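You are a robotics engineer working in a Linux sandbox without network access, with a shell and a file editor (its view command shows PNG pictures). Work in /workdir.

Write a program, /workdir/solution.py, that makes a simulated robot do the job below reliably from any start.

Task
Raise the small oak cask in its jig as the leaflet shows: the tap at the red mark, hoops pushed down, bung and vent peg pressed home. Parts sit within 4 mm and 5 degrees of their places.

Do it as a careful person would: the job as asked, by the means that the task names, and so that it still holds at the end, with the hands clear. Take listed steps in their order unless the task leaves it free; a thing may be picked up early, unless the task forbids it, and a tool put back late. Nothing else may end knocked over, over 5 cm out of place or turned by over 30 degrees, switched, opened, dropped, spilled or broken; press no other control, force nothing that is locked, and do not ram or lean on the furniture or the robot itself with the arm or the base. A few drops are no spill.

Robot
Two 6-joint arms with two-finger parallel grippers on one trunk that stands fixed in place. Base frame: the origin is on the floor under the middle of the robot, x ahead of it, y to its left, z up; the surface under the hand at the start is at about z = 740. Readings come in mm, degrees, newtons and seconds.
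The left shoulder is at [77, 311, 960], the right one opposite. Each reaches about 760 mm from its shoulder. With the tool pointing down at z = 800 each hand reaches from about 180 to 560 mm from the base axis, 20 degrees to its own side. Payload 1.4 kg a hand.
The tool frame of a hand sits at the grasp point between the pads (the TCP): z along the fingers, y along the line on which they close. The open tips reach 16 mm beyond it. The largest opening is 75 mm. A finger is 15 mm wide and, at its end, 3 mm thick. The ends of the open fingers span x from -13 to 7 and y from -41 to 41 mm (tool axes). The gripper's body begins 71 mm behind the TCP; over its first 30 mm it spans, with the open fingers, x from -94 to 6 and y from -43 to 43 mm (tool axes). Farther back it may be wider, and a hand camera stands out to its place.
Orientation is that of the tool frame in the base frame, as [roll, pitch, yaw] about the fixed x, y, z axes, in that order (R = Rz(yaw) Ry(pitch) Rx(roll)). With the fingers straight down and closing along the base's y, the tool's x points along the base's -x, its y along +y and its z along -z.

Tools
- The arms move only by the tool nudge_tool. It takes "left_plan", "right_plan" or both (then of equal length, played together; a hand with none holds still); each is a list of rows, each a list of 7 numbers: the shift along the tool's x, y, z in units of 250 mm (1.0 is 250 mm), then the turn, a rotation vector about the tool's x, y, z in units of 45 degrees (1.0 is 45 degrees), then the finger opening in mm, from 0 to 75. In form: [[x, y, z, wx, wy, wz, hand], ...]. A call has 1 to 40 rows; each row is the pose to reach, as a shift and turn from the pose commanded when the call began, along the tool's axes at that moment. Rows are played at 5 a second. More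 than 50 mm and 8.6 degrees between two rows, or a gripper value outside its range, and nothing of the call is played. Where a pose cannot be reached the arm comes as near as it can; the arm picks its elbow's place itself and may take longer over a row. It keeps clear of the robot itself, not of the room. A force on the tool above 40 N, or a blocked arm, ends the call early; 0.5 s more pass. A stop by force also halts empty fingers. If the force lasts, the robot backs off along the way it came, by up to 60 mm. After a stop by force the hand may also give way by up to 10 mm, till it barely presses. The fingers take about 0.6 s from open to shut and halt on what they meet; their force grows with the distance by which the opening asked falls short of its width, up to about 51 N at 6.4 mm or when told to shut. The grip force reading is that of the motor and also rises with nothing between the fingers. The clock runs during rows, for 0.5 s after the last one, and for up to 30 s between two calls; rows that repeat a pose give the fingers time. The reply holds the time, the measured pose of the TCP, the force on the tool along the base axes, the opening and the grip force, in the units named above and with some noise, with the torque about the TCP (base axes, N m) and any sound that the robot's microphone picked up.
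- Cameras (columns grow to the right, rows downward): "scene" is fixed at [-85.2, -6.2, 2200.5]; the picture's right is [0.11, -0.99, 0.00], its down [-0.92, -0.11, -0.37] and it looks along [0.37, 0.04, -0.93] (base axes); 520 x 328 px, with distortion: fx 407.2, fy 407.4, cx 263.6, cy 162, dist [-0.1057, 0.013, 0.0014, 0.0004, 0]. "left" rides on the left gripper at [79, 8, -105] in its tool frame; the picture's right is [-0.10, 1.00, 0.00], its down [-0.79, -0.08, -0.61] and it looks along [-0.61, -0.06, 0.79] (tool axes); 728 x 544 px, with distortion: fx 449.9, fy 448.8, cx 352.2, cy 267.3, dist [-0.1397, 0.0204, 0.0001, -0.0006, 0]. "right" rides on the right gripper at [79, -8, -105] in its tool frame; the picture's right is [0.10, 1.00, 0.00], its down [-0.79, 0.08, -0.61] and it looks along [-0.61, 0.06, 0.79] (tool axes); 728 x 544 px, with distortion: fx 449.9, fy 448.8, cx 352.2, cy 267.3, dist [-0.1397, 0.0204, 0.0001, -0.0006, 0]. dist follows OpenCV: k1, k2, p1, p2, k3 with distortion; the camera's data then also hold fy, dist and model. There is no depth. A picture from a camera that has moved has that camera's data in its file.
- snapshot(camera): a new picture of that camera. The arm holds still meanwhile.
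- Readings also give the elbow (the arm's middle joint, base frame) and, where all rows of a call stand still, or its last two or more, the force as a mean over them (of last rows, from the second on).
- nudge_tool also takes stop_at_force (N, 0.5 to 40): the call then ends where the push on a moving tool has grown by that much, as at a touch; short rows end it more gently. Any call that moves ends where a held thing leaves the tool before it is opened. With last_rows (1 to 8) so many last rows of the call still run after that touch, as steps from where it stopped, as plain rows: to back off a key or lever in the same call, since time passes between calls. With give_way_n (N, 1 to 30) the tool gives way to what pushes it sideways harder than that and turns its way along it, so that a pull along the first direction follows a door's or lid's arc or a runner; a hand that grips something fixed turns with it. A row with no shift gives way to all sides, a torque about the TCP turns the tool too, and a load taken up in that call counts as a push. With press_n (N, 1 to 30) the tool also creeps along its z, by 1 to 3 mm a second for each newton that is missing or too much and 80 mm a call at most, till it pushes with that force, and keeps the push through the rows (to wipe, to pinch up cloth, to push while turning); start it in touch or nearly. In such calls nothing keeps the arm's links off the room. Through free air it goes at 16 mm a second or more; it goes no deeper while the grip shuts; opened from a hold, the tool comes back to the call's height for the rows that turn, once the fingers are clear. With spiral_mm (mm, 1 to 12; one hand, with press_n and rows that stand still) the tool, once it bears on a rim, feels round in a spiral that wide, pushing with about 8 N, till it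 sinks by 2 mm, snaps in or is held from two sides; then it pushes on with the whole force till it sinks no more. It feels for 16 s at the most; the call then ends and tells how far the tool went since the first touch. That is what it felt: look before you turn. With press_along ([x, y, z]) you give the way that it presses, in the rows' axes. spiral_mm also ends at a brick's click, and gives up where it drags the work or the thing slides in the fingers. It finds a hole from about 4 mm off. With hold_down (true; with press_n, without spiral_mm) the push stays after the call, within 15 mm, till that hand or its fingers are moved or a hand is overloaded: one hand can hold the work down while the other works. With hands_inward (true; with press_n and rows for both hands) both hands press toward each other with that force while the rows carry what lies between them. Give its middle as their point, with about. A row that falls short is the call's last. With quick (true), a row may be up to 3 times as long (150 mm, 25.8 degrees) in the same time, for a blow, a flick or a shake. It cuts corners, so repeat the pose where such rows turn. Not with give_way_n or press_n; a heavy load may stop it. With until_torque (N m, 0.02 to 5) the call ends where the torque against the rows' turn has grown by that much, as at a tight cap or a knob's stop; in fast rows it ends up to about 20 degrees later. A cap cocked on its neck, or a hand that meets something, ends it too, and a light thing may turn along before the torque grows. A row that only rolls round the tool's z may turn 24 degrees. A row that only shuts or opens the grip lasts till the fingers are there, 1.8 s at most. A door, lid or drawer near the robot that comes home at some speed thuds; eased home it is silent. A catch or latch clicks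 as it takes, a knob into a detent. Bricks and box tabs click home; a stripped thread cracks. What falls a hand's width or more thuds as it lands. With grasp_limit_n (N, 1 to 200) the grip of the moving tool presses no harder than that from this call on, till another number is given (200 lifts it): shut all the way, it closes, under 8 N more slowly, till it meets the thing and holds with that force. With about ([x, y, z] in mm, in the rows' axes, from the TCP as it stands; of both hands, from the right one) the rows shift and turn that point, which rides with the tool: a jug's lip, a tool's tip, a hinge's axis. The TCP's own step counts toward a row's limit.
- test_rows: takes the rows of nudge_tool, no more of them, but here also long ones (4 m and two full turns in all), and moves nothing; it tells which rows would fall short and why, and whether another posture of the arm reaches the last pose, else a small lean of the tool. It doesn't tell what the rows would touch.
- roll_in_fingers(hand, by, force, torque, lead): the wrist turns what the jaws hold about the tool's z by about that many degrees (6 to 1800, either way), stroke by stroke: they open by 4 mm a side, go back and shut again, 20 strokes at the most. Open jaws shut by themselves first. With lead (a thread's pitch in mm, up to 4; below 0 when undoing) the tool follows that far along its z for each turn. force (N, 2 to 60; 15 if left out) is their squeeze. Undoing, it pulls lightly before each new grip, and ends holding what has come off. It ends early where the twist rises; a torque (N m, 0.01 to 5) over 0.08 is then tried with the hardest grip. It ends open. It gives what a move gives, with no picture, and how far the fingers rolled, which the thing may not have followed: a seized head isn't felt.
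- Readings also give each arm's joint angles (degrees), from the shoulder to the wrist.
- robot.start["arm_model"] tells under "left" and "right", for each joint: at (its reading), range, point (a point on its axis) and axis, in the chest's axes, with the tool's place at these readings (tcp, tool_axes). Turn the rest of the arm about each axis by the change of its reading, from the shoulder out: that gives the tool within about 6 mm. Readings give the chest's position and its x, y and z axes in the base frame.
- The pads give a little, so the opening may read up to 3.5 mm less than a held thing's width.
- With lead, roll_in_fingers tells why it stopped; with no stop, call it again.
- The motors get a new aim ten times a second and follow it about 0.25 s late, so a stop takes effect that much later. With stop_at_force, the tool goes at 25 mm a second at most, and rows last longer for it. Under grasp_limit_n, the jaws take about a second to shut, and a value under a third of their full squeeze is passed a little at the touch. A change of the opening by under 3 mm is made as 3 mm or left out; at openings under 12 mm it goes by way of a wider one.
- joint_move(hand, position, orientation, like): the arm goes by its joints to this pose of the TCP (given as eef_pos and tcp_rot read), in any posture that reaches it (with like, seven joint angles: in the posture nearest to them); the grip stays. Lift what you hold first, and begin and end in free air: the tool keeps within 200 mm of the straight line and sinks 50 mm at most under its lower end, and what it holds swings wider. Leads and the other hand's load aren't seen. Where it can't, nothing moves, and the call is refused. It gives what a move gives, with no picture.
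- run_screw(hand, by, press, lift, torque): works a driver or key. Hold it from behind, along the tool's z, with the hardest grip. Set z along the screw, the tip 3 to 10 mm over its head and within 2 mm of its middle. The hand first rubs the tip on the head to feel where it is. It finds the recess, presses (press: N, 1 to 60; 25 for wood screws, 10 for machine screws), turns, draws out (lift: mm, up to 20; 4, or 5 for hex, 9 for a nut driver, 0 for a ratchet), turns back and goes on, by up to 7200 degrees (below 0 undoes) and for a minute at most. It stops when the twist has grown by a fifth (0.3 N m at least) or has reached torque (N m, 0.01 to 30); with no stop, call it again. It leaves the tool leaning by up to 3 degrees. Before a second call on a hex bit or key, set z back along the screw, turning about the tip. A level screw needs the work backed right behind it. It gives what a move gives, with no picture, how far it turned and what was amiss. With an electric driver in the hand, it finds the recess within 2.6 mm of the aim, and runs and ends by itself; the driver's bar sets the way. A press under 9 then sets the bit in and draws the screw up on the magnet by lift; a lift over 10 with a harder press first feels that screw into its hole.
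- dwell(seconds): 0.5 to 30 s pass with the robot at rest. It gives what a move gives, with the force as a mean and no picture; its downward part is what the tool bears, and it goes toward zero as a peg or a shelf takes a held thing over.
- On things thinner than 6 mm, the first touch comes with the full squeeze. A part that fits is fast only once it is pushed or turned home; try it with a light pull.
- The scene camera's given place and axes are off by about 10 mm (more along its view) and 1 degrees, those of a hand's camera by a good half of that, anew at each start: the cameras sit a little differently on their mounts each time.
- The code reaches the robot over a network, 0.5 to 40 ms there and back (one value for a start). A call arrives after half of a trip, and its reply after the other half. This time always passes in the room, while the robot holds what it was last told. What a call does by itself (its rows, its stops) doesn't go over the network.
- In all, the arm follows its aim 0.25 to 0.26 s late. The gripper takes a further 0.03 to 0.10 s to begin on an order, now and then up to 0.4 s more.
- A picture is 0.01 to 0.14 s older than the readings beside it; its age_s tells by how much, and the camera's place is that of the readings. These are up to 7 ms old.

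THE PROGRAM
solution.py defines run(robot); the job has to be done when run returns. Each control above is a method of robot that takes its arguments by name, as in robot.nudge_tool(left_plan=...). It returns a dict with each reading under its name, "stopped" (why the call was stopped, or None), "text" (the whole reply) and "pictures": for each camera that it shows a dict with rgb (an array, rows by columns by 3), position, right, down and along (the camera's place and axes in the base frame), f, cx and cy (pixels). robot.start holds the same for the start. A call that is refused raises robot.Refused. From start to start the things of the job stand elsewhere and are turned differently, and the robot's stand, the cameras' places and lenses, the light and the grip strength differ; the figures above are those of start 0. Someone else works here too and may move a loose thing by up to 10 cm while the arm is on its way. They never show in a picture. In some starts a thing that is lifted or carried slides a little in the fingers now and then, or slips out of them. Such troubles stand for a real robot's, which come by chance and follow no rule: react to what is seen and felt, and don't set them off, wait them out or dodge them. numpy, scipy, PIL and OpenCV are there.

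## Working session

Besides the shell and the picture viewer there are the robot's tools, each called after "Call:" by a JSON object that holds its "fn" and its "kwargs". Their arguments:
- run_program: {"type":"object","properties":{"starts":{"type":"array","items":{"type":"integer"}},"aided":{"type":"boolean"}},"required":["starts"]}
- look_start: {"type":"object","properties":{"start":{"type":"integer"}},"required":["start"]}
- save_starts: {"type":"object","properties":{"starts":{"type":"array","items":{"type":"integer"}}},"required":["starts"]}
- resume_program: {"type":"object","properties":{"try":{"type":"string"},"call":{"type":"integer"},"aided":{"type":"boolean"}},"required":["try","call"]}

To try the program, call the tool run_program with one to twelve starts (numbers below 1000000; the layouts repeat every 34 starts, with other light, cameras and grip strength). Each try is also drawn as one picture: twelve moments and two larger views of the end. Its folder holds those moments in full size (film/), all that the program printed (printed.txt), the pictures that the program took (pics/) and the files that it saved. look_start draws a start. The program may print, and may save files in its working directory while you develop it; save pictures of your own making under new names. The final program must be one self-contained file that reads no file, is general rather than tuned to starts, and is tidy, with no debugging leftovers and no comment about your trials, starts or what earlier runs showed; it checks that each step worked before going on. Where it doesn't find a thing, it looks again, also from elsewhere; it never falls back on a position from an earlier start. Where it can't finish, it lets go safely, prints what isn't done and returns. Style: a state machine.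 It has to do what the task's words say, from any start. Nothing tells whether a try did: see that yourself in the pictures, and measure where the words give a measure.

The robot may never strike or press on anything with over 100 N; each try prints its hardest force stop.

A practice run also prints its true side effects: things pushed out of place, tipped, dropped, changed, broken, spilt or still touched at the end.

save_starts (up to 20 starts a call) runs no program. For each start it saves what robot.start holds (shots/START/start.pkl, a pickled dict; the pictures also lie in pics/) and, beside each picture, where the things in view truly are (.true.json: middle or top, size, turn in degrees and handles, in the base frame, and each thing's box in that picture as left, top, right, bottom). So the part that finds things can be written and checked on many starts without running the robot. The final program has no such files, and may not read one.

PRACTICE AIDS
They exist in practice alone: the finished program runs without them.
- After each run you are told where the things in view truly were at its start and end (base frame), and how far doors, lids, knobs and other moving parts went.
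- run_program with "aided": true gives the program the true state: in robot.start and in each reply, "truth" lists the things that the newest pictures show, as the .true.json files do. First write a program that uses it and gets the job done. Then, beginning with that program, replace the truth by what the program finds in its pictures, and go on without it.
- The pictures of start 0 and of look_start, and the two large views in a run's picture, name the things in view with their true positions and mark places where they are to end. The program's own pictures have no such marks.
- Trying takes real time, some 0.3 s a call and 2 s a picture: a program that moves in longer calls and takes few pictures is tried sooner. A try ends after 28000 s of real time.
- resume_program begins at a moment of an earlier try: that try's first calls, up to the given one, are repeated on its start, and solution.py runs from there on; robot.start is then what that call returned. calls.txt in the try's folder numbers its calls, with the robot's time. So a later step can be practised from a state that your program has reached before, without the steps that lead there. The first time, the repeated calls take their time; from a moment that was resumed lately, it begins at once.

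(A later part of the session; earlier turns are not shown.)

```bash
cd /workdir/dev; ls -la . src; wc -l src/*.py; cat dbg.py; cat exp6.py
```

```text
.:
total 244
drwxr-xr-x 4 agent agent  4096 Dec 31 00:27 .
drwxr-xr-x 7 agent agent  4096 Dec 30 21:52 ..
-rw-r--r-- 1 agent agent  3162 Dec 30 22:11 ba1.py
-rw-r--r-- 1 agent agent  3527 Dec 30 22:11 ba2.py
-rw-r--r-- 1 agent agent  2144 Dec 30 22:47 ba3.py
-rw-r--r-- 1 agent agent  2053 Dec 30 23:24 ba4.py
-rw-r--r-- 1 agent agent  3695 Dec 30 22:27 bafinger.py
-rw-r--r-- 1 agent agent   297 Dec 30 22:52 build.py
-rw-r--r-- 1 agent agent  1257 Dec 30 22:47 core.py
-rw-r--r-- 1 agent agent  5296 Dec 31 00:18 dbg.py
-rw-r--r-- 1 agent agent  5406 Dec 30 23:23 dims.py
-rw-r--r-- 1 agent agent  5233 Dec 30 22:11 edge0.py
-rw-r--r-- 1 agent agent  2054 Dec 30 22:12 errm.py
-rw-r--r-- 1 agent agent  1795 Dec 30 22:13 errm2.py
-rw-r--r-- 1 agent agent  1485 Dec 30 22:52 exp1.py
-rw-r--r-- 1 agent agent  1873 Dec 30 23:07 exp2.py
-rw-r--r-- 1 agent agent  2456 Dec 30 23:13 exp3.py
-rw-r--r-- 1 agent agent  3545 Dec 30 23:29 exp4.py
-rw-r--r-- 1 agent agent  1354 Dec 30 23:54 exp5.py
-rw-r--r-- 1 agent agent  1519 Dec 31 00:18 exp6.py
-rw-r--r-- 1 agent agent   365 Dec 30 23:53 f1.py
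-rw-r--r-- 1 agent agent   678 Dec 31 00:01 f2.py
-rw-r--r-- 1 agent agent  2044 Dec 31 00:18 fake.py
-rw-r--r-- 1 agent agent  1070 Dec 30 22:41 jigs.pkl
-rw-r--r-- 1 agent agent  1035 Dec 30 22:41 lay.py
-rw-r--r-- 1 agent agent  5611 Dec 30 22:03 lib0.py
-rw-r--r-- 1 agent agent  2347 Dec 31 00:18 off.py
-rw-r--r-- 1 agent agent  2568 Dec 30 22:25 shapes0.py
-rw-r--r-- 1 agent agent   671 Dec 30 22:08 sheet.py
-rw-r--r-- 1 agent agent   518 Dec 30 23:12 show.py
drwxr-xr-x 2 agent agent  4096 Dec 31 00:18 src
drwxr-xr-x 2 agent agent  4096 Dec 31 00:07 src_v1
-rw-r--r-- 1 agent agent  1666 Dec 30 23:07 surv.py
-rw-r--r-- 1 agent agent  1354 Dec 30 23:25 t1.py
-rw-r--r-- 1 agent agent  1586 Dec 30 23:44 t2.py
-rw-r--r-- 1 agent agent  2208 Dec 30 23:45 t3.py
-rw-r--r-- 1 agent agent  1079 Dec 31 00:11 t4.py
-rw-r--r-- 1 agent agent   904 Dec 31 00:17 t5.py
-rw-r--r-- 1 agent agent   933 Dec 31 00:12 t6.py
-rw-r--r-- 1 agent agent   854 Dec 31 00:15 t7.py
-rw-r--r-- 1 agent agent  1562 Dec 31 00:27 t8.py
-rw-r--r-- 1 agent agent  8922 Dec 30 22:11 tc1.pkl
-rw-r--r-- 1 agent agent 28347 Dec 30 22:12 tc2.pkl
-rw-r--r-- 1 agent agent 15211 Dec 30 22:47 tc3.pkl
-rw-r--r-- 1 agent agent  2275 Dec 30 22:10 vis0.py
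-rw-r--r-- 1 agent agent  2489 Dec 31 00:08 world.py

src:
total 124
drwxr-xr-x 2 agent agent  4096 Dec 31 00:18 .
drwxr-xr-x 4 agent agent  4096 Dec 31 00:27 ..
-rw-r--r-- 1 agent agent  3257 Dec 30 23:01 10_geom.py
-rw-r--r-- 1 agent agent  7493 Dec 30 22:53 20_kin.py
-rw-r--r-- 1 agent agent  7907 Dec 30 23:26 30_shape.py
-rw-r--r-- 1 agent agent  1170 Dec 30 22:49 35_parts.py
-rw-r--r-- 1 agent agent  2119 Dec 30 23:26 36_parts.py
-rw-r--r-- 1 agent agent 16389 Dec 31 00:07 40_sight.py
-rw-r--r-- 1 agent agent 13031 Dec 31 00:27 50_arm.py
-rw-r--r-- 1 agent agent  8378 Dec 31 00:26 60_cell.py
-rw-r--r-- 1 agent agent  5930 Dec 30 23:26 65_find.py
-rw-r--r-- 1 agent agent  3094 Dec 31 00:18 67_survey.py
-rw-r--r-- 1 agent agent  4226 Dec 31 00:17 70_grasp.py
-rw-r--r-- 1 agent agent  6235 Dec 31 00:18 75_plan.py
-rw-r--r-- 1 agent agent  5408 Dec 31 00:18 80_handle.py
-rw-r--r-- 1 agent agent  3001 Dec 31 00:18 85_steps.py
  119 src/10_geom.py
  144 src/20_kin.py
  154 src/30_shape.py
   23 src/35_parts.py
   39 src/36_parts.py
  297 src/40_sight.py
  271 src/50_arm.py
  162 src/60_cell.py
  122 src/65_find.py
   60 src/67_survey.py
   89 src/70_grasp.py
  112 src/75_plan.py
  113 src/80_handle.py
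   69 src/85_steps.py
 1774 total
# ---- practice only
import pickle as _pk, time as _tm, sys as _sys, traceback as _tb
np.set_printoptions(precision=1,suppress=True,linewidth=200)
DBG=SimpleNamespace(snaps=0,calls=0,fits=[],truth={},t0=_tm.time(),clock=0,log=[])
SHAPES={k:v for k,v in list(globals().items()) if isinstance(v,Shape)}
_LOG=open('log.txt','w')
def P(*a):
    print('[%d %ds %ds]'%(DBG.calls,DBG.clock,_tm.process_time()),*[('%.2f'%x if isinstance(x,(float,np.floating)) else x) for x in a],file=_LOG,flush=True)
class Rec:
    def __init__(s,r): s._r=r; s.start=r.start; s.Refused=r.Refused; [p.__setitem__('id','000_'+c) for c,p in (r.start.get('pictures') or {}).items()]; DBG.truth=r.start.get('truth',[])
    def __getattr__(s,n):
        f=getattr(s._r,n)
        def g(**k):
            r=f(**k); DBG.calls+=1; DBG.clock=r.get('clock',DBG.clock)
            for c,p in (r.get('pictures') or {}).items(): p['id']='%03d_%s'%(DBG.calls,c); p['k']=DBG.snaps; DBG.snaps+=1
            if r.get('truth'): DBG.truth=r['truth']
            if r.get('stopped') or any(w in r['text'] for w in ('short','sound','heard','reach','click','thud')): P('REPLY',n,r.get('stopped'),[l for l in r['text'].split('\n') if not l.startswith(('left_','right_','chest','clock'))])
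            if 'clock' in r and 'left_eef_pos' in r: DBG.last=r
            return r
        return g
_vinit=View.__init__
def _vi(s,picture,at,hand=None):
    _vinit(s,picture,at,hand); s.meta={k:v for k,v in picture.items() if k!='rgb'}
View.__init__=_vi
def _sh(sh):
    for k,v in SHAPES.items():
        if v is sh: return k
    return ('raw',sh.planes,sh.kinds,sh.tubes,sh.edges,sh.corners)
_fit=fit
def fit(views,bodies,scene,loose,coarse=()):
    ids={}; B=[]
    def ref(b):
        if b not in ids: ids[b]=len(B); B.append([b,b.pose.copy()])
        return ids[b]
    rec=dict(call=DBG.calls,by=_sys._getframe(1).f_code.co_name,views=[(v.meta,v.pose.copy(),v.hand,[ref(b) for b in scene(v)]) for v in views],bodies=[ref(b) for b in bodies])
    key=lambda t:('v',views.index(t)) if isinstance(t,View) else ('b',ref(t))
    rec['loose']=[([key(t) for t in l.seats if not isinstance(t,View) or t in views],l.sigma,l.frame,l in coarse) for l in loose]
    r=_fit(views,bodies,scene,loose,coarse)
    rec['B']=[(b.name,_sh(b.shape),p,b.pose.copy()) for b,p in B]; rec['after']=[v.pose.copy() for v in views]; rec['res']=[vars(r[b]) for b in bodies]
    DBG.fits.append(rec)
    if rec['by'] not in QUIET: P(' fit#%d'%(len(DBG.fits)-1),rec['by'],[v.meta['id'] for v in views][:3],' '.join('%s %.2f/%.2f/%d'%(b.name,r[b].share,r[b].faint,r[b].count) for b in bodies if r[b].count),*[l.state*l.sigma for l in loose[:4]])
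    return r
QUIET={'sight_fingers','sight_jig','refine'}
def guarded(f):
    def run(robot):
        try: f(Rec(robot))
        except BaseException as e: _tb.print_exc(file=_LOG); _LOG.flush(); print('CRASH',repr(e))
        _pk.dump((DBG.fits,DBG.log),open('fits.pkl','wb'))
    return run
import io as _io, glob as _gl
def _glob_ids():
    G={k:v for k,v in globals().items() if isinstance(v,(Shape,Pinch,type)) and not k.startswith('_') and getattr(v,'__module__',None)==Shape.__module__}
    G.update({'PIN%d'%i:p for i,p in enumerate(PINCHES.values())}); return G
def ckpt(tag,obj,robot):
    G={id(v):k for k,v in _glob_ids().items()}
    class K(_pk.Pickler):
        def persistent_id(s,o): return 'ROBOT' if o is robot else G.get(id(o))
    f=_io.BytesIO(); K(f).dump(obj)
    key=(round(DBG.last['clock'],1),tuple(np.round(DBG.last['left_eef_pos'],1)),tuple(np.round(DBG.last['right_eef_pos'],1)))
    _pk.dump((key,DBG.calls,f.getvalue()),open('ckpt_%04d.pkl'%DBG.calls,'wb')); P('CKPT',tag)
def restore(robot):
    st=robot.start
    if not st.get('clock'): return None
    G=_glob_ids(); best=None
    for f in _gl.glob('/workdir/runs/*/ckpt_*.pkl'):
        key,calls,data=_pk.load(open(f,'rb')); d=abs(key[0]-st['clock'])/20+norm(np.subtract(key[1],st['left_eef_pos']))+norm(np.subtract(key[2],st['right_eef_pos']))
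        if best is None or d<best[0]: best=(d,f,calls,data)
    class U(_pk.Unpickler):
        def persistent_load(s,k): return robot if k=='ROBOT' else G[k]
    DBG.calls=best[2]; DBG.last=st; P('RESUME',best[1],best[0]); return U(_io.BytesIO(best[3])).load()
def truth(name,near=None):
    T=[t for t in DBG.truth if name in t['name']]
    return T if near is None else min(T,key=lambda t:norm(np.subtract(t['centre'],near)),default=None)
def ut(T): return untwist(T)

def _wrap(name,after):
    f=globals()[name]
    def g(*a,**k):
        r=f(*a,**k); after(r,*a,**k); return r
    globals()[name]=g
_off=offset
def offset(target,body,point=(0,0,0)):
    r=_off(target,body,point); P('  offset',body.name,r,ut(inv(target)@body.pose)[3:]); return r
_wrap('press',lambda r,arm,target,force,point=(0,0,0),**k: P('  press',force,'->',_off(target,arm.held,point),ut(inv(target)@arm.held.pose)[3:],'F',target[:3,:3].T@arm.force,'w',arm.width))
_wrap('steer',lambda r,arm,target,point=(0,0,0),*a,**k: P('  steer',_off(target,arm.held,point),'sag',np.round(arm.sag,2).tolist()))
_wrap('pick',lambda r,cell,m: P('  picked',m.body.name,m.arm.hand,'w',m.arm.width,'q',m.arm.q))
_wrap('watch',lambda r,cell,arm,points,*a,**k: P('  watch from',(arm.tool()@arm.calibration.mount())[:3,3]-points.mean(0)))
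def hoops(cell):
    a,b=cell.bodies['first iron hoop'],cell.bodies['second iron hoop']
    if a.pose[1,3]>b.pose[1,3]: a.pose,b.pose=b.pose,a.pose
@guarded
def run(robot):
    cell=restore(robot)
    if cell is None:
        cell=Cell(robot); survey(cell); hoops(cell); cell.note(robot.dwell(seconds=0.5)); ckpt('surveyed',cell,robot)
        for b in cell.bodies.values(): P(b.name,ut(b.pose))
    jig=cell.bodies['jig']
    for n,TG in (('first iron hoop',jig.pose@shift(0,0,15)@AROUND),('bottom',jig.pose@shift(0,0,29)@turn(2,[90,-90]))):
        b=cell.bodies[n]
        if b.stand is jig: continue
        m=plan_move(cell,b,PINCHES[b.shape],TG); pick(cell,m)
        if n=='bottom': observe(cell,[m.arm],[],[(b,[2,2,2,3,3,5],np.eye(4))])
        P('LAID',n,lay_in_jig(cell,m.arm,m.pinch,TG)); cell.note(robot.dwell(seconds=0.5)); ckpt(n,cell,robot)
    fails=0
    while any(s.stand is not jig for s in cell.staves()):
        m=StavePlanner(cell).first_move(); P('MOVE',m.body.name,slot_of(cell,m.body),'->',m.slot,m.arm.hand,STAVE_PINCHES.index(m.pinch),'lean',np.degrees(np.arccos(-m.grasp[2,2])))
        pick(cell,m)
        for k in range(3):
            try: stand_in_slot(cell,m.arm,m.pinch,m.slot); break
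            except Trouble as e:
                P('TROUBLE',e)
                if k==2 or m.arm.held is None or m.arm.width<3: raise
        P('TRUTH',truth('stave',apply(m.body.pose,[62,0,75])),'mine',apply(m.body.pose,[61.5,0,75])); cell.note(robot.dwell(seconds=0.5)); ckpt('stave',cell,robot)
```

```bash
cd /workdir/dev; cat src/00*.py src/10_geom.py src/20_kin.py src/30_shape.py src/35*.py src/36*.py 2>/dev/null
```

```text
"""Raises the oak cask in its jig.

Lengths are mm and angles degrees unless a name says otherwise; poses are 4x4 matrices.
The file has five layers: geometry, arm models, shapes and vision, motion, and the job's state machine.
"""
import itertools
from contextlib import contextmanager
from functools import lru_cache
from types import SimpleNamespace

import cv2
import numpy as np
from scipy import ndimage
from scipy.sparse.csgraph import dijkstra
from scipy.spatial import ConvexHull
from scipy.spatial.distance import cdist
from scipy.spatial.transform import Rotation

HANDS = ("left", "right")
TABLE = 740.0
UP = np.array([0.0, 0.0, 1.0])


class Trouble(Exception):
    """A step did not go as intended; the state machine decides what to do about it."""


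# ---------------------------------------------------------------- geometry

def norm(v):
    return np.linalg.norm(v, axis=-1)


def unit(v):
    v = np.asarray(v, float)
    return v / np.maximum(norm(v), 1e-12)[..., None]


def wrap(angle, period=360.0):
    return (angle + period / 2) % period - period / 2


def shift(x, y, z):
    x, y, z = np.broadcast_arrays(x, y, z)
    T = np.zeros(x.shape + (4, 4)) + np.eye(4)
    T[..., 0, 3], T[..., 1, 3], T[..., 2, 3] = x, y, z
    return T


def turn(axis, angle):
    """Rotation about the x, y or z axis (0, 1, 2); the angle may be an array."""
    angle = np.radians(angle)
    i, j = (axis + 1) % 3, (axis + 2) % 3
    T = np.zeros(np.shape(angle) + (4, 4)) + np.eye(4)
    T[..., i, i] = T[..., j, j] = np.cos(angle)
    T[..., j, i] = np.sin(angle)
    T[..., i, j] = -np.sin(angle)
    return T


def pose(R, p):
    T = np.eye(4)
    T[:3, :3], T[:3, 3] = R, p
    return T


def inv(T):
    out = np.zeros_like(T)
    out[..., :3, :3] = np.swapaxes(T[..., :3, :3], -1, -2)
    out[..., :3, 3:] = -out[..., :3, :3] @ T[..., :3, 3:]
    out[..., 3, 3] = 1
    return out


def apply(T, points):
    """Points moved by one pose or by a stack of poses."""
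    moved = np.asarray(points, float) @ np.swapaxes(T[..., :3, :3], -1, -2)
    return moved + (T[:3, 3] if T.ndim == 2 else T[..., None, :3, 3])


def twist(x):
    """Pose from a shift and a rotation vector (six numbers, or rows of six)."""
    x = np.asarray(x, float)
    T = shift(x[..., 0], x[..., 1], x[..., 2])
    T[..., :3, :3] = Rotation.from_rotvec(np.radians(x[..., 3:])).as_matrix()
    return T


def untwist(T):
    return np.concatenate([T[..., :3, 3], np.degrees(Rotation.from_matrix(T[..., :3, :3]).as_rotvec())], -1)


def between(A, B, steps):
    """Poses on the straight way from A (left out) to B."""
    return A @ twist(np.arange(1, steps + 1)[:, None] / steps * untwist(inv(A) @ B))


def heading(v):
    return np.degrees(np.arctan2(v[..., 1], v[..., 0]))


def tilt(T):
    return np.degrees(np.arccos(np.clip(T[..., 2, 2], -1, 1)))


def on_table(x, y, yaw=0.0, z=0.0):
    return shift(x, y, TABLE + z) @ turn(2, yaw)


def ring(radius, z, count, phase=0.0):
    a = np.radians(phase) + np.arange(count) * 2 * np.pi / count
    return np.c_[radius * np.cos(a), radius * np.sin(a), np.full(count, float(z))]


def grid(*axes):
    return [g.ravel() for g in np.meshgrid(*[np.asarray(a, float) for a in axes], indexing="ij")]


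DOWN = turn(1, 180.0)


# ---------------------------------------------------------------- arm models

class Kinematics:
    """One arm as its readings see it. Joints: base, shoulder, elbow, wrist pitch, wrist yaw, roll."""

    def __init__(self, start, hand):
        model = start["arm_model"][hand]
        real = [0, 1, 3, 4, 5, 6]
        point = np.array(model["point"])[real] + start["chest position"]
        axis = unit(np.array(model["axis"])[real])
        tool = pose(np.array(model["tool_axes"]).T, np.add(model["tcp"], start["chest position"]))
        wrist = point[5] + axis[5] * ((point[4] - point[5]) @ axis[5])
        self.base = np.r_[point[0, :2], point[1, 2]]
        self.offset = norm(point[1] - self.base)
        self.links = norm(np.diff([point[1], point[2], point[3], wrist], axis=0))
        self.wrist = apply(inv(tool), wrist)
        self.limits = np.array([[-170.0, 170.0]] * 6)
        q = self.solve(tool)[0]
        sense = np.sign((self.forward(q)[2] * axis).sum(1))[:, None]
        travel = np.array(model["range"])[real] - np.array(model["at"])[real, None]
        self.limits = np.sort(q[:, None] + sense * travel, axis=1)

    def forward(self, q):
        """Tool pose, and a point and an axis for each joint; q may hold many postures."""
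        q = np.asarray(q, float)
        T = shift(*self.base) @ turn(2, q[..., 0])
        frames = [T]
        for k, step in enumerate([(self.offset, 0, 0), (0, 0, self.links[0]), (0, 0, self.links[1])]):
            T = T @ shift(*step) @ turn(1, q[..., k + 1])
            frames.append(T)
        T = T @ shift(0, 0, self.links[2]) @ turn(0, q[..., 4])
        frames += [T, T]
        points = np.stack([F[..., :3, 3] for F in frames], -2)
        axes = np.stack([F[..., :3, k] for F, k in zip(frames, (2, 1, 1, 1, 0, 2))], -2)
        return T @ turn(2, q[..., 5]) @ shift(*-self.wrist), points, axes

    def tool(self, q):
        return self.forward(q)[0]

    def jacobian(self, q):
        """Tool velocity (mm) and turn (rad) for one radian of each joint."""
        T, points, axes = self.forward(q)
        return np.r_[np.cross(axes, T[:3, 3] - points).T, axes.T]

    def solve(self, T):
        """Joint angles for tool poses, and how many degrees they keep from the nearest limit."""
        d = T[..., :3, :3] @ self.wrist + T[..., :3, 3] - self.base
        base = heading(d)
        R = turn(2, -base) @ T
        pitch = np.degrees(np.arctan2(R[..., 0, 2], R[..., 2, 2])) % 360
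        yaw = -np.degrees(np.arcsin(np.clip(R[..., 1, 2], -1, 1)))
        roll = np.degrees(np.arctan2(R[..., 1, 0], R[..., 1, 1]))
        upper, fore, hand = self.links
        out = norm(d[..., :2]) - self.offset - hand * np.sin(np.radians(pitch))
        up = d[..., 2] - hand * np.cos(np.radians(pitch))
        cosine = (out ** 2 + up ** 2 - upper ** 2 - fore ** 2) / (2 * upper * fore)
        elbow = np.arccos(np.clip(cosine, -1, 1))
        shoulder = np.arctan2(out, up) - np.arctan2(fore * np.sin(elbow), upper + fore * np.cos(elbow))
        shoulder, elbow = np.degrees(shoulder), np.degrees(elbow)
        q = np.stack([base, shoulder, elbow, pitch - shoulder - elbow, yaw, roll], -1)
        room = np.minimum(self.room(q), np.where(cosine < 1, elbow - 12, -12 - 100 * (cosine - 1)))
        return q, room

    def room(self, q):
        return np.minimum(q - self.limits[:, 0], self.limits[:, 1] - q).min(-1)


def nominal_mount(hand):
    """The hand camera's place in the tool frame as it is meant to be."""
    side = 1 if hand == "left" else -1
    axes = np.c_[[-0.0975 * side, 0.9952, 0], [-0.7873, -0.0771 * side, -0.6122], [-0.6093, -0.0597 * side, 0.7907]]
    return pose(Rotation.from_matrix(axes).as_matrix(), [79.2, 7.8 * side, -105.0])


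class Calibration:
    """Where the tool and its camera truly are for given readings.

    The unknowns are joint offsets, the camera's mount, the arm's base and the sag of four joints
    under the weight of the hand. They are found from sightings of the fingers and of the jig.
    """

    MEAN = np.r_[np.zeros(18), 0.0, 0.0, 0.45, 0.3]
    SIGMA = np.r_[1, 1.5, 1.5, 1.5, 1.5, 2, 3.3, 3.3, 6.5, 0.33, 0.33, 0.33, 6, 6, 6, 1.2, 1.2, 1.2, 0.25, 0.25, 0.4, 0.4]

    def __init__(self, kinematics, hand):
        self.kinematics, self.nominal = kinematics, nominal_mount(hand)
        self.values, self.sightings, self.mounts = self.MEAN.copy(), [], []
        self.covariance = np.diag(self.SIGMA ** 2)

    def mount(self, values=None):
        return self.nominal @ twist((self.values if values is None else values)[..., 6:12])

    def _base(self, values):
        return shift(*self.kinematics.base) @ twist(values[..., 12:18]) @ shift(*-self.kinematics.base)

    def _bend(self, q, values):
        T, points, axes = self.kinematics.forward(q)
        mass = T[..., :3, :3] @ [-40.0, 0.0, -120.0] + T[..., :3, 3]
        torque = -0.011 * np.cross(axes, mass[..., None, :] - points)[..., 2]
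        zero = 0 * values[..., :1]
        return values[..., :6] + torque * np.concatenate([zero, values[..., 18:], zero], -1)

    def tool(self, q, values=None):
        values = self.values if values is None else values
        return self._base(values) @ self.kinematics.tool(q + self._bend(q, values))

    def solve(self, T):
        """Readings at which the tool is at T, and how many degrees they keep from the nearest limit."""
        true, room = self.kinematics.solve(inv(self._base(self.values)) @ T)
        q = true - self._bend(true - self._bend(true, self.values), self.values)
        return q, np.minimum(self.kinematics.room(q), np.minimum(room + 4, q[..., 2] - 12))

    def doubt(self, q):
        """One sigma of the camera's pose at q, in the camera's frame."""
        trials = self.values + np.linalg.cholesky(self.covariance).T
        return np.sqrt((untwist(inv(self.tool(q) @ self.mount()) @ self.tool(q, trials) @ self.mount(trials)) ** 2).sum(0))

    def update(self, jig, jig_sigma):
        """Refits the unknowns, with the jig free to move on the table by jig_sigma; returns the jig's pose."""
        sigma = np.r_[self.SIGMA, jig_sigma]
        state = np.r_[(self.values - self.MEAN) / self.SIGMA, 0, 0, 0]
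        for _ in range(6):
            trials = (state + np.r_[np.zeros((1, 25)), 1e-4 * np.eye(25)]) * sigma
            values = trials[:, :22] + self.MEAN
            jigs = jig @ shift(trials[:, 22], trials[:, 23], 0) @ turn(2, trials[:, 24])
            errors = [(untwist(inv(seen) @ self.mount(values)), weight) for seen, weight in self.mounts]
            errors += [(untwist(inv(jigs @ seen) @ self.tool(q, values) @ self.mount(values)), weight)
                       for q, seen, weight in self.sightings]
            errors = [error @ weight for error, weight in errors]
            errors = np.hstack([np.zeros((26, 0))] + [error / (1 + (error[0] ** 2).sum() / 20) ** 0.5 for error in errors])
            J = (errors[1:] - errors[0]).T * 1e4
            covariance = np.linalg.inv(J.T @ J + np.eye(25))
            state = state - covariance @ (J.T @ errors[0] + state)
        self.values = self.MEAN + state[:22] * self.SIGMA
        self.covariance = covariance[:22, :22] * np.outer(self.SIGMA, self.SIGMA)
        self.misfit = np.sqrt((errors[0].reshape(-1, 6) ** 2).mean(1))
        x, y, yaw = state[22:] * jig_sigma
        return jig @ shift(x, y, 0) @ turn(2, yaw)


def weight_of(covariance, floor):
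    return np.linalg.cholesky(np.linalg.inv(covariance + np.diag(np.square(floor))))


# ---------------------------------------------------------------- shapes

# Log colour of an upright face against the table top: lightness, red over green, green over blue.
MATERIALS = {
    "table": (-0.4, 0, 0), "jig": (-0.25, -0.53, -0.12), "mark": (-0.15, 0.96, -0.03), "lid": (0.18, 0.03, 0.22),
    "pine": (0.18, -0.03, 0.12), "oak": (0.08, 0.1, 0.32), "brass": (-0.35, 0.0, 0.62), "iron": (-0.15, -0.16, -0.17),
    "copper": (-0.5, 0.36, 0.42), "rubber": (-0.12, 0.68, 0.31), "hand": (-0.45, -0.19, -0.19), "unknown": (0.7, -0.25, -0.2),
}
KIND = {name: k for k, name in enumerate(MATERIALS)}
TO_TONES = np.array([[1 / 3, 1, 0], [1 / 3, -1, 1], [1 / 3, 0, -1]])
TONES = np.array(list(MATERIALS.values()))
COLOURS = TONES @ np.linalg.inv(TO_TONES)
TOP_LIGHT = 0.4
WOODS = [KIND["lid"], KIND["pine"]]


class Shape:
    """A rigid thing made of convex blocks and of tubes along z. It serves sight and collision alike."""

    def __init__(self, spacing=7.0):
        self.spacing = spacing
        self.planes, self.kinds, self.tubes = np.zeros((0, 16, 4)), [], []
        self.edges = np.zeros((0, 4, 3))
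        self.corners = np.zeros((0, 3))

    def _cover(self, points):
        self.corners = np.r_[self.corners, points]
        low, high = self.corners.min(0), self.corners.max(0)
        self.middle, self.half = (low + high) / 2, (high - low) / 2

    def line(self, a, b, left=UP, right=-UP):
        """An edge from a to b between faces with the given normals."""
        count = int(norm(b - a) / self.spacing + 0.7)
        points = a + (b - a) * (np.arange(count)[:, None] + 0.5) / max(count, 1)
        rows = np.stack(np.broadcast_arrays(points, unit(b - a), left, right), 1)
        self.edges = np.r_[self.edges, rows]

    def block(self, corners, material, edges=True):
        corners = np.asarray(corners, float)
        hull = ConvexHull(corners)
        faces = hull.equations
        same = np.abs(faces[:, None] - faces).max(-1) < 1e-4
        first = np.unique(same.argmax(1))
        self.planes = np.r_[self.planes, faces[np.resize(first, 16)][None]]
        self.kinds.append(KIND[material])
        self._cover(corners)
        for i, k in itertools.product(range(len(faces) if edges else 0), range(3)):
            j = hull.neighbors[i, k]
            if i < j and not same[i, j]:
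                self.line(*corners[np.delete(hull.simplices[i], k)], faces[i, :3], faces[j, :3])
        return self

    def prism(self, outline, z0, z1, material, edges=True):
        return self.block([(p[0], p[1], z) for p in outline for z in (z0, z1)], material, edges)

    def box(self, x0, x1, y0, y1, z0, z1, material, edges=True):
        return self.prism([(x0, y0), (x1, y0), (x1, y1), (x0, y1)], z0, z1, material, edges)

    def tube(self, inner, outer, z0, z1, material):
        self.tubes.append((inner, outer, z0, z1, KIND[material]))
        for (radius, side), (z, lid) in itertools.product(((outer, 1), (inner, -1)), ((z1, 1), (z0, -1))):
            if radius:
                out = ring(1, 0, max(12, int(2 * np.pi * radius / self.spacing)), 1.0)
                rows = np.broadcast_arrays(out * radius + UP * z, np.cross(UP, out), out * side, UP * lid)
                self.edges = np.r_[self.edges, np.stack(rows, 1)]
        self._cover(np.r_[ring(outer, z0, 24), ring(outer, z1, 24)])
        return self

    @lru_cache(None)
    def skin(self):
        """Some seventy points spread over the edges."""
        points = self.edges[:, 0]
        chosen, far = [0], np.full(len(points), np.inf)
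        while len(chosen) < min(70, len(points)):
            far = np.minimum(far, norm(points - points[chosen[-1]]))
            chosen.append(far.argmax())
        return points[chosen]

    def outline(self, eye):
        """Points and directions of the edges that can show from the eye."""
        point, along, left, right = self.edges.transpose(1, 0, 2)
        a, b = [((eye - point) * face).sum(1) > 0 for face in (left, right)]
        keep = (a != b) | (a & ((left * right).sum(1) < 0.8))
        points, directions = [point[keep]], [along[keep]]
        for _, outer, z0, z1, _ in self.tubes:
            if norm(eye[:2]) > 1.5 * outer:
                half = np.arccos(outer / norm(eye[:2]))
                count = int((z1 - z0) / self.spacing + 0.7)
                a, z = grid(np.radians(heading(eye)) + [-half, half], z0 + (z1 - z0) * (np.arange(count) + 0.5) / max(count, 1))
                points.append(np.c_[outer * np.cos(a), outer * np.sin(a), z])
                directions.append(np.tile(UP, (len(z), 1)))
        return np.concatenate(points), np.concatenate(directions)

    def cast(self, eye, rays):
        """Depth, material and surface normal where rays from the eye first meet the shape."""
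        depth, kind, normal = np.full(len(rays), np.inf), np.zeros(len(rays), int), np.zeros((len(rays), 3))
        rays = np.where(np.abs(rays) < 1e-9, 1e-9, rays)
        ends = (self.middle - eye + np.multiply.outer([-1, 1], self.half)[:, None]) / rays
        near = np.flatnonzero(np.maximum(ends.min(0).max(1), 0) < ends.max(0).min(1))
        rays = rays[near]

        def note(t, material, facing):
            closer = (t > 0) & (t < depth[near])
            at = near[closer]
            depth[at], kind[at], normal[at] = t[closer], material, facing[closer]

        for planes, material in zip(self.planes, self.kinds) if len(near) else ():
            rate = rays @ planes[:, :3].T
            t = -(planes[:, :3] @ eye + planes[:, 3]) / np.where(np.abs(rate) < 1e-12, 1e-12, rate)
            entry = np.where(rate < 0, t, -np.inf)
            first = entry.max(1)
            note(np.where(first < np.where(rate < 0, np.inf, t).min(1), first, -1), material, planes[entry.argmax(1), :3])
        for inner, outer, z0, z1, material in self.tubes if len(near) else ():
            flat = (rays[:, :2] ** 2).sum(1)
            mid = -(rays[:, :2] @ eye[:2]) / flat
            miss = ((eye[:2] + rays[:, :2] * mid[:, None]) ** 2).sum(1)
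            wide, narrow = [np.sqrt(np.maximum(r * r - miss, 0) / flat) for r in (outer, inner)]
            lids = np.sort((np.array([z0, z1]) - eye[2]) / rays[:, 2:], axis=1)
            for a, b, side in ((mid - wide, mid - narrow, 1), (mid + narrow, mid + wide, -1)):
                t = np.maximum(a, lids[:, 0])
                wall = side * unit((eye + rays * t[:, None]) * [1, 1, 0])
                facing = np.where((t > a)[:, None], -np.sign(rays[:, 2:]) * UP, wall)
                note(np.where(t < np.minimum(b, lids[:, 1]), t, -1), material, facing)
        return depth, kind, normal

    def distance(self, points, radii):
        """Gap between spheres and the shape; never overestimated."""
        beyond = np.abs(points - self.middle) - self.half
        gap = norm(np.maximum(beyond, 0)) - radii
        near = np.flatnonzero(gap < 25)
        if len(near):
            p = points[near]
            parts = [np.full(len(p), np.inf)]
            if len(self.planes):
                parts.append((np.tensordot(p, self.planes[..., :3], (1, 2)) + self.planes[..., 3]).max(2).min(1))
            for inner, outer, z0, z1, _ in self.tubes:
                r = norm(p[:, :2])
                side = np.maximum(r - outer, inner - r if inner else -outer)
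                height = np.maximum(p[:, 2] - z1, z0 - p[:, 2])
                parts.append(np.hypot(np.maximum(side, 0), np.maximum(height, 0)) + np.minimum(np.maximum(side, height), 0))
            exact = np.min(parts, 0) - radii[near]
            gap[near] = np.where(beyond[near].max(1) > 0, np.maximum(exact, gap[near]), exact)
        return gap


class Body:
    """A shape at a pose in the room. Its stand is the rack, tray or jig that it sits in, if any."""

    stand = None

    def __init__(self, name, shape, at, stand=None):
        self.name, self.shape, self.pose, self.stand = name, shape, at, stand


FINGER_FRONT = np.array([[6.3, 1.6, 15.8], [6.4, 4.06, 5.0], [6.7, 7.0, -12.9], [6.0, 18.3, -37.5], [8.0, 23.7, -57.0]])
FINGER_BACK = np.array([[-3.9, -0.3, 15.8], [-14.15, -0.3, 5.0], [-30.0, 0.6, -12.9], [-46.5, 0.8, -37.5], [-80.0, 0.6, -57.0]])


@lru_cache(60)
def hand_shape(width):
    """The gripper in its tool frame at an opening; only the finger edges that are known well are marked."""
    shape = Shape(3.0)
    for side in (1, -1):
        front, back = [(line + [0, width / 2, 0]) * [1, side, 1] for line in (FINGER_FRONT, FINGER_BACK)]
        inner, outer = front.copy(), back.copy()
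        inner[:, 1] = side * width / 2
        outer[:, 1] += side * np.array([1.9, 3.5, 4.5, 8.0, 20.0])
        for k in range(4):
            shape.block(np.concatenate([line[k:k + 2] for line in (front, back, inner, outer)]), "hand", False)
            shape.line(front[k], front[k + 1])
            if k < 3 and width > 45:
                shape.line(back[k], back[k + 1])
        shape.line(front[0], inner[0] - [0, side * 0.2, 0])
    shape.box(-96, 8, -45, 45, -86, -57, "unknown", False)
    return shape.box(-80, -10, -35, 35, -240, -86, "unknown", False)


def stave_shape(tap):
    """A stave in the cask's frame: it stands on z = 0 with its round face toward +x."""
    shape, half = Shape(4.5), np.radians(17.85)

    def section(z, outer):
        a = np.linspace(-half, half, 7)
        return np.r_[np.c_[outer * np.cos(a), outer * np.sin(a), np.full(7, z)],
                     [(52.8, side * 52.8 * np.tan(half), z) for side in (1, -1)]]

    for run in STAVE_RUNS:
        for lower, upper in zip(run, run[1:]):
            shape.block(np.r_[section(*lower), section(*upper)], "oak")
    angles = np.linspace(-half, half, 5)
    for pair in zip(angles, angles[1:]):
        shape.block([(r * np.cos(a), r * np.sin(a), z) for a in pair for r, z in STAVE_RIM], "oak")
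    for box in TAP if tap else ():
        shape.box(*box, "brass", False)
    return shape


STAVE_RUNS = [[(0, 62.4), (20.5, 62.4)], [(20.5, 64), (42, 68.1), (62, 70.1), (91.8, 70.1)],
              [(91.8, 67.6), (107, 67.2), (130, 65)], [(130, 62.5), (142, 62.3)]]
STAVE_RIM = [(62.3, 142), (62, 146), (60.6, 150), (57, 150), (56.5, 142)]
TAP = [(66, 97, -7.5, 7.5, 34, 50), (83, 93, -4.5, 4.5, 27, 36), (84, 92, -15, 15, 50, 59)]
STAVE, TAP_STAVE = stave_shape(False), stave_shape(True)
JIG = (Shape().box(-95, 90, -90, 90, 0, 14, "jig").tube(68.3, 75.3, 13, 22, "jig")
       .prism(ring(55.4, 0, 10, 18), 13, 28, "jig").prism([(-93.7, -12.3), (-93.7, 12.3), (-76.5, 0)], 14.7, 15, "mark"))
IRON = Shape().tube(62.7, 64.85, 0, 20, "iron")
COPPER = Shape().tube(67.8, 69.3, 0, 16, "copper")
BOTTOM = Shape().prism(ring(55.3, 0, 10), 0, 8.3, "lid").box(-40, 40, -8, 8, 1, 22, "lid")
HEAD = Shape(6.0).tube(10.3, 55.7, 0, 8, "lid").tube(10.3, 18.8, 1, 21, "lid")
BUNG = Shape(3.0).tube(4.1, 14.6, 13, 28, "rubber").tube(4.1, 10, 0, 13.5, "rubber")
PEG = Shape(2.5).tube(0, 6, 13, 36.5, "pine").tube(0, 4, 0, 13.5, "pine")
RACK = Shape().box(-135.5, 135.5, -27, 37.1, 0, 26.2, "pine")
TRAY = Shape(5.0).box(-50, 50, -22, 22, 0, 19.4, "pine")
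SOCKETS = [shift(52 * k, 1, 6) @ turn(2, -90) @ shift(-61, 0, 0) for k in range(-2, 3)]
TRAY_SEATS = {"bung": shift(-25.5, 0, 7), "peg": shift(24, 0, 7)}
```

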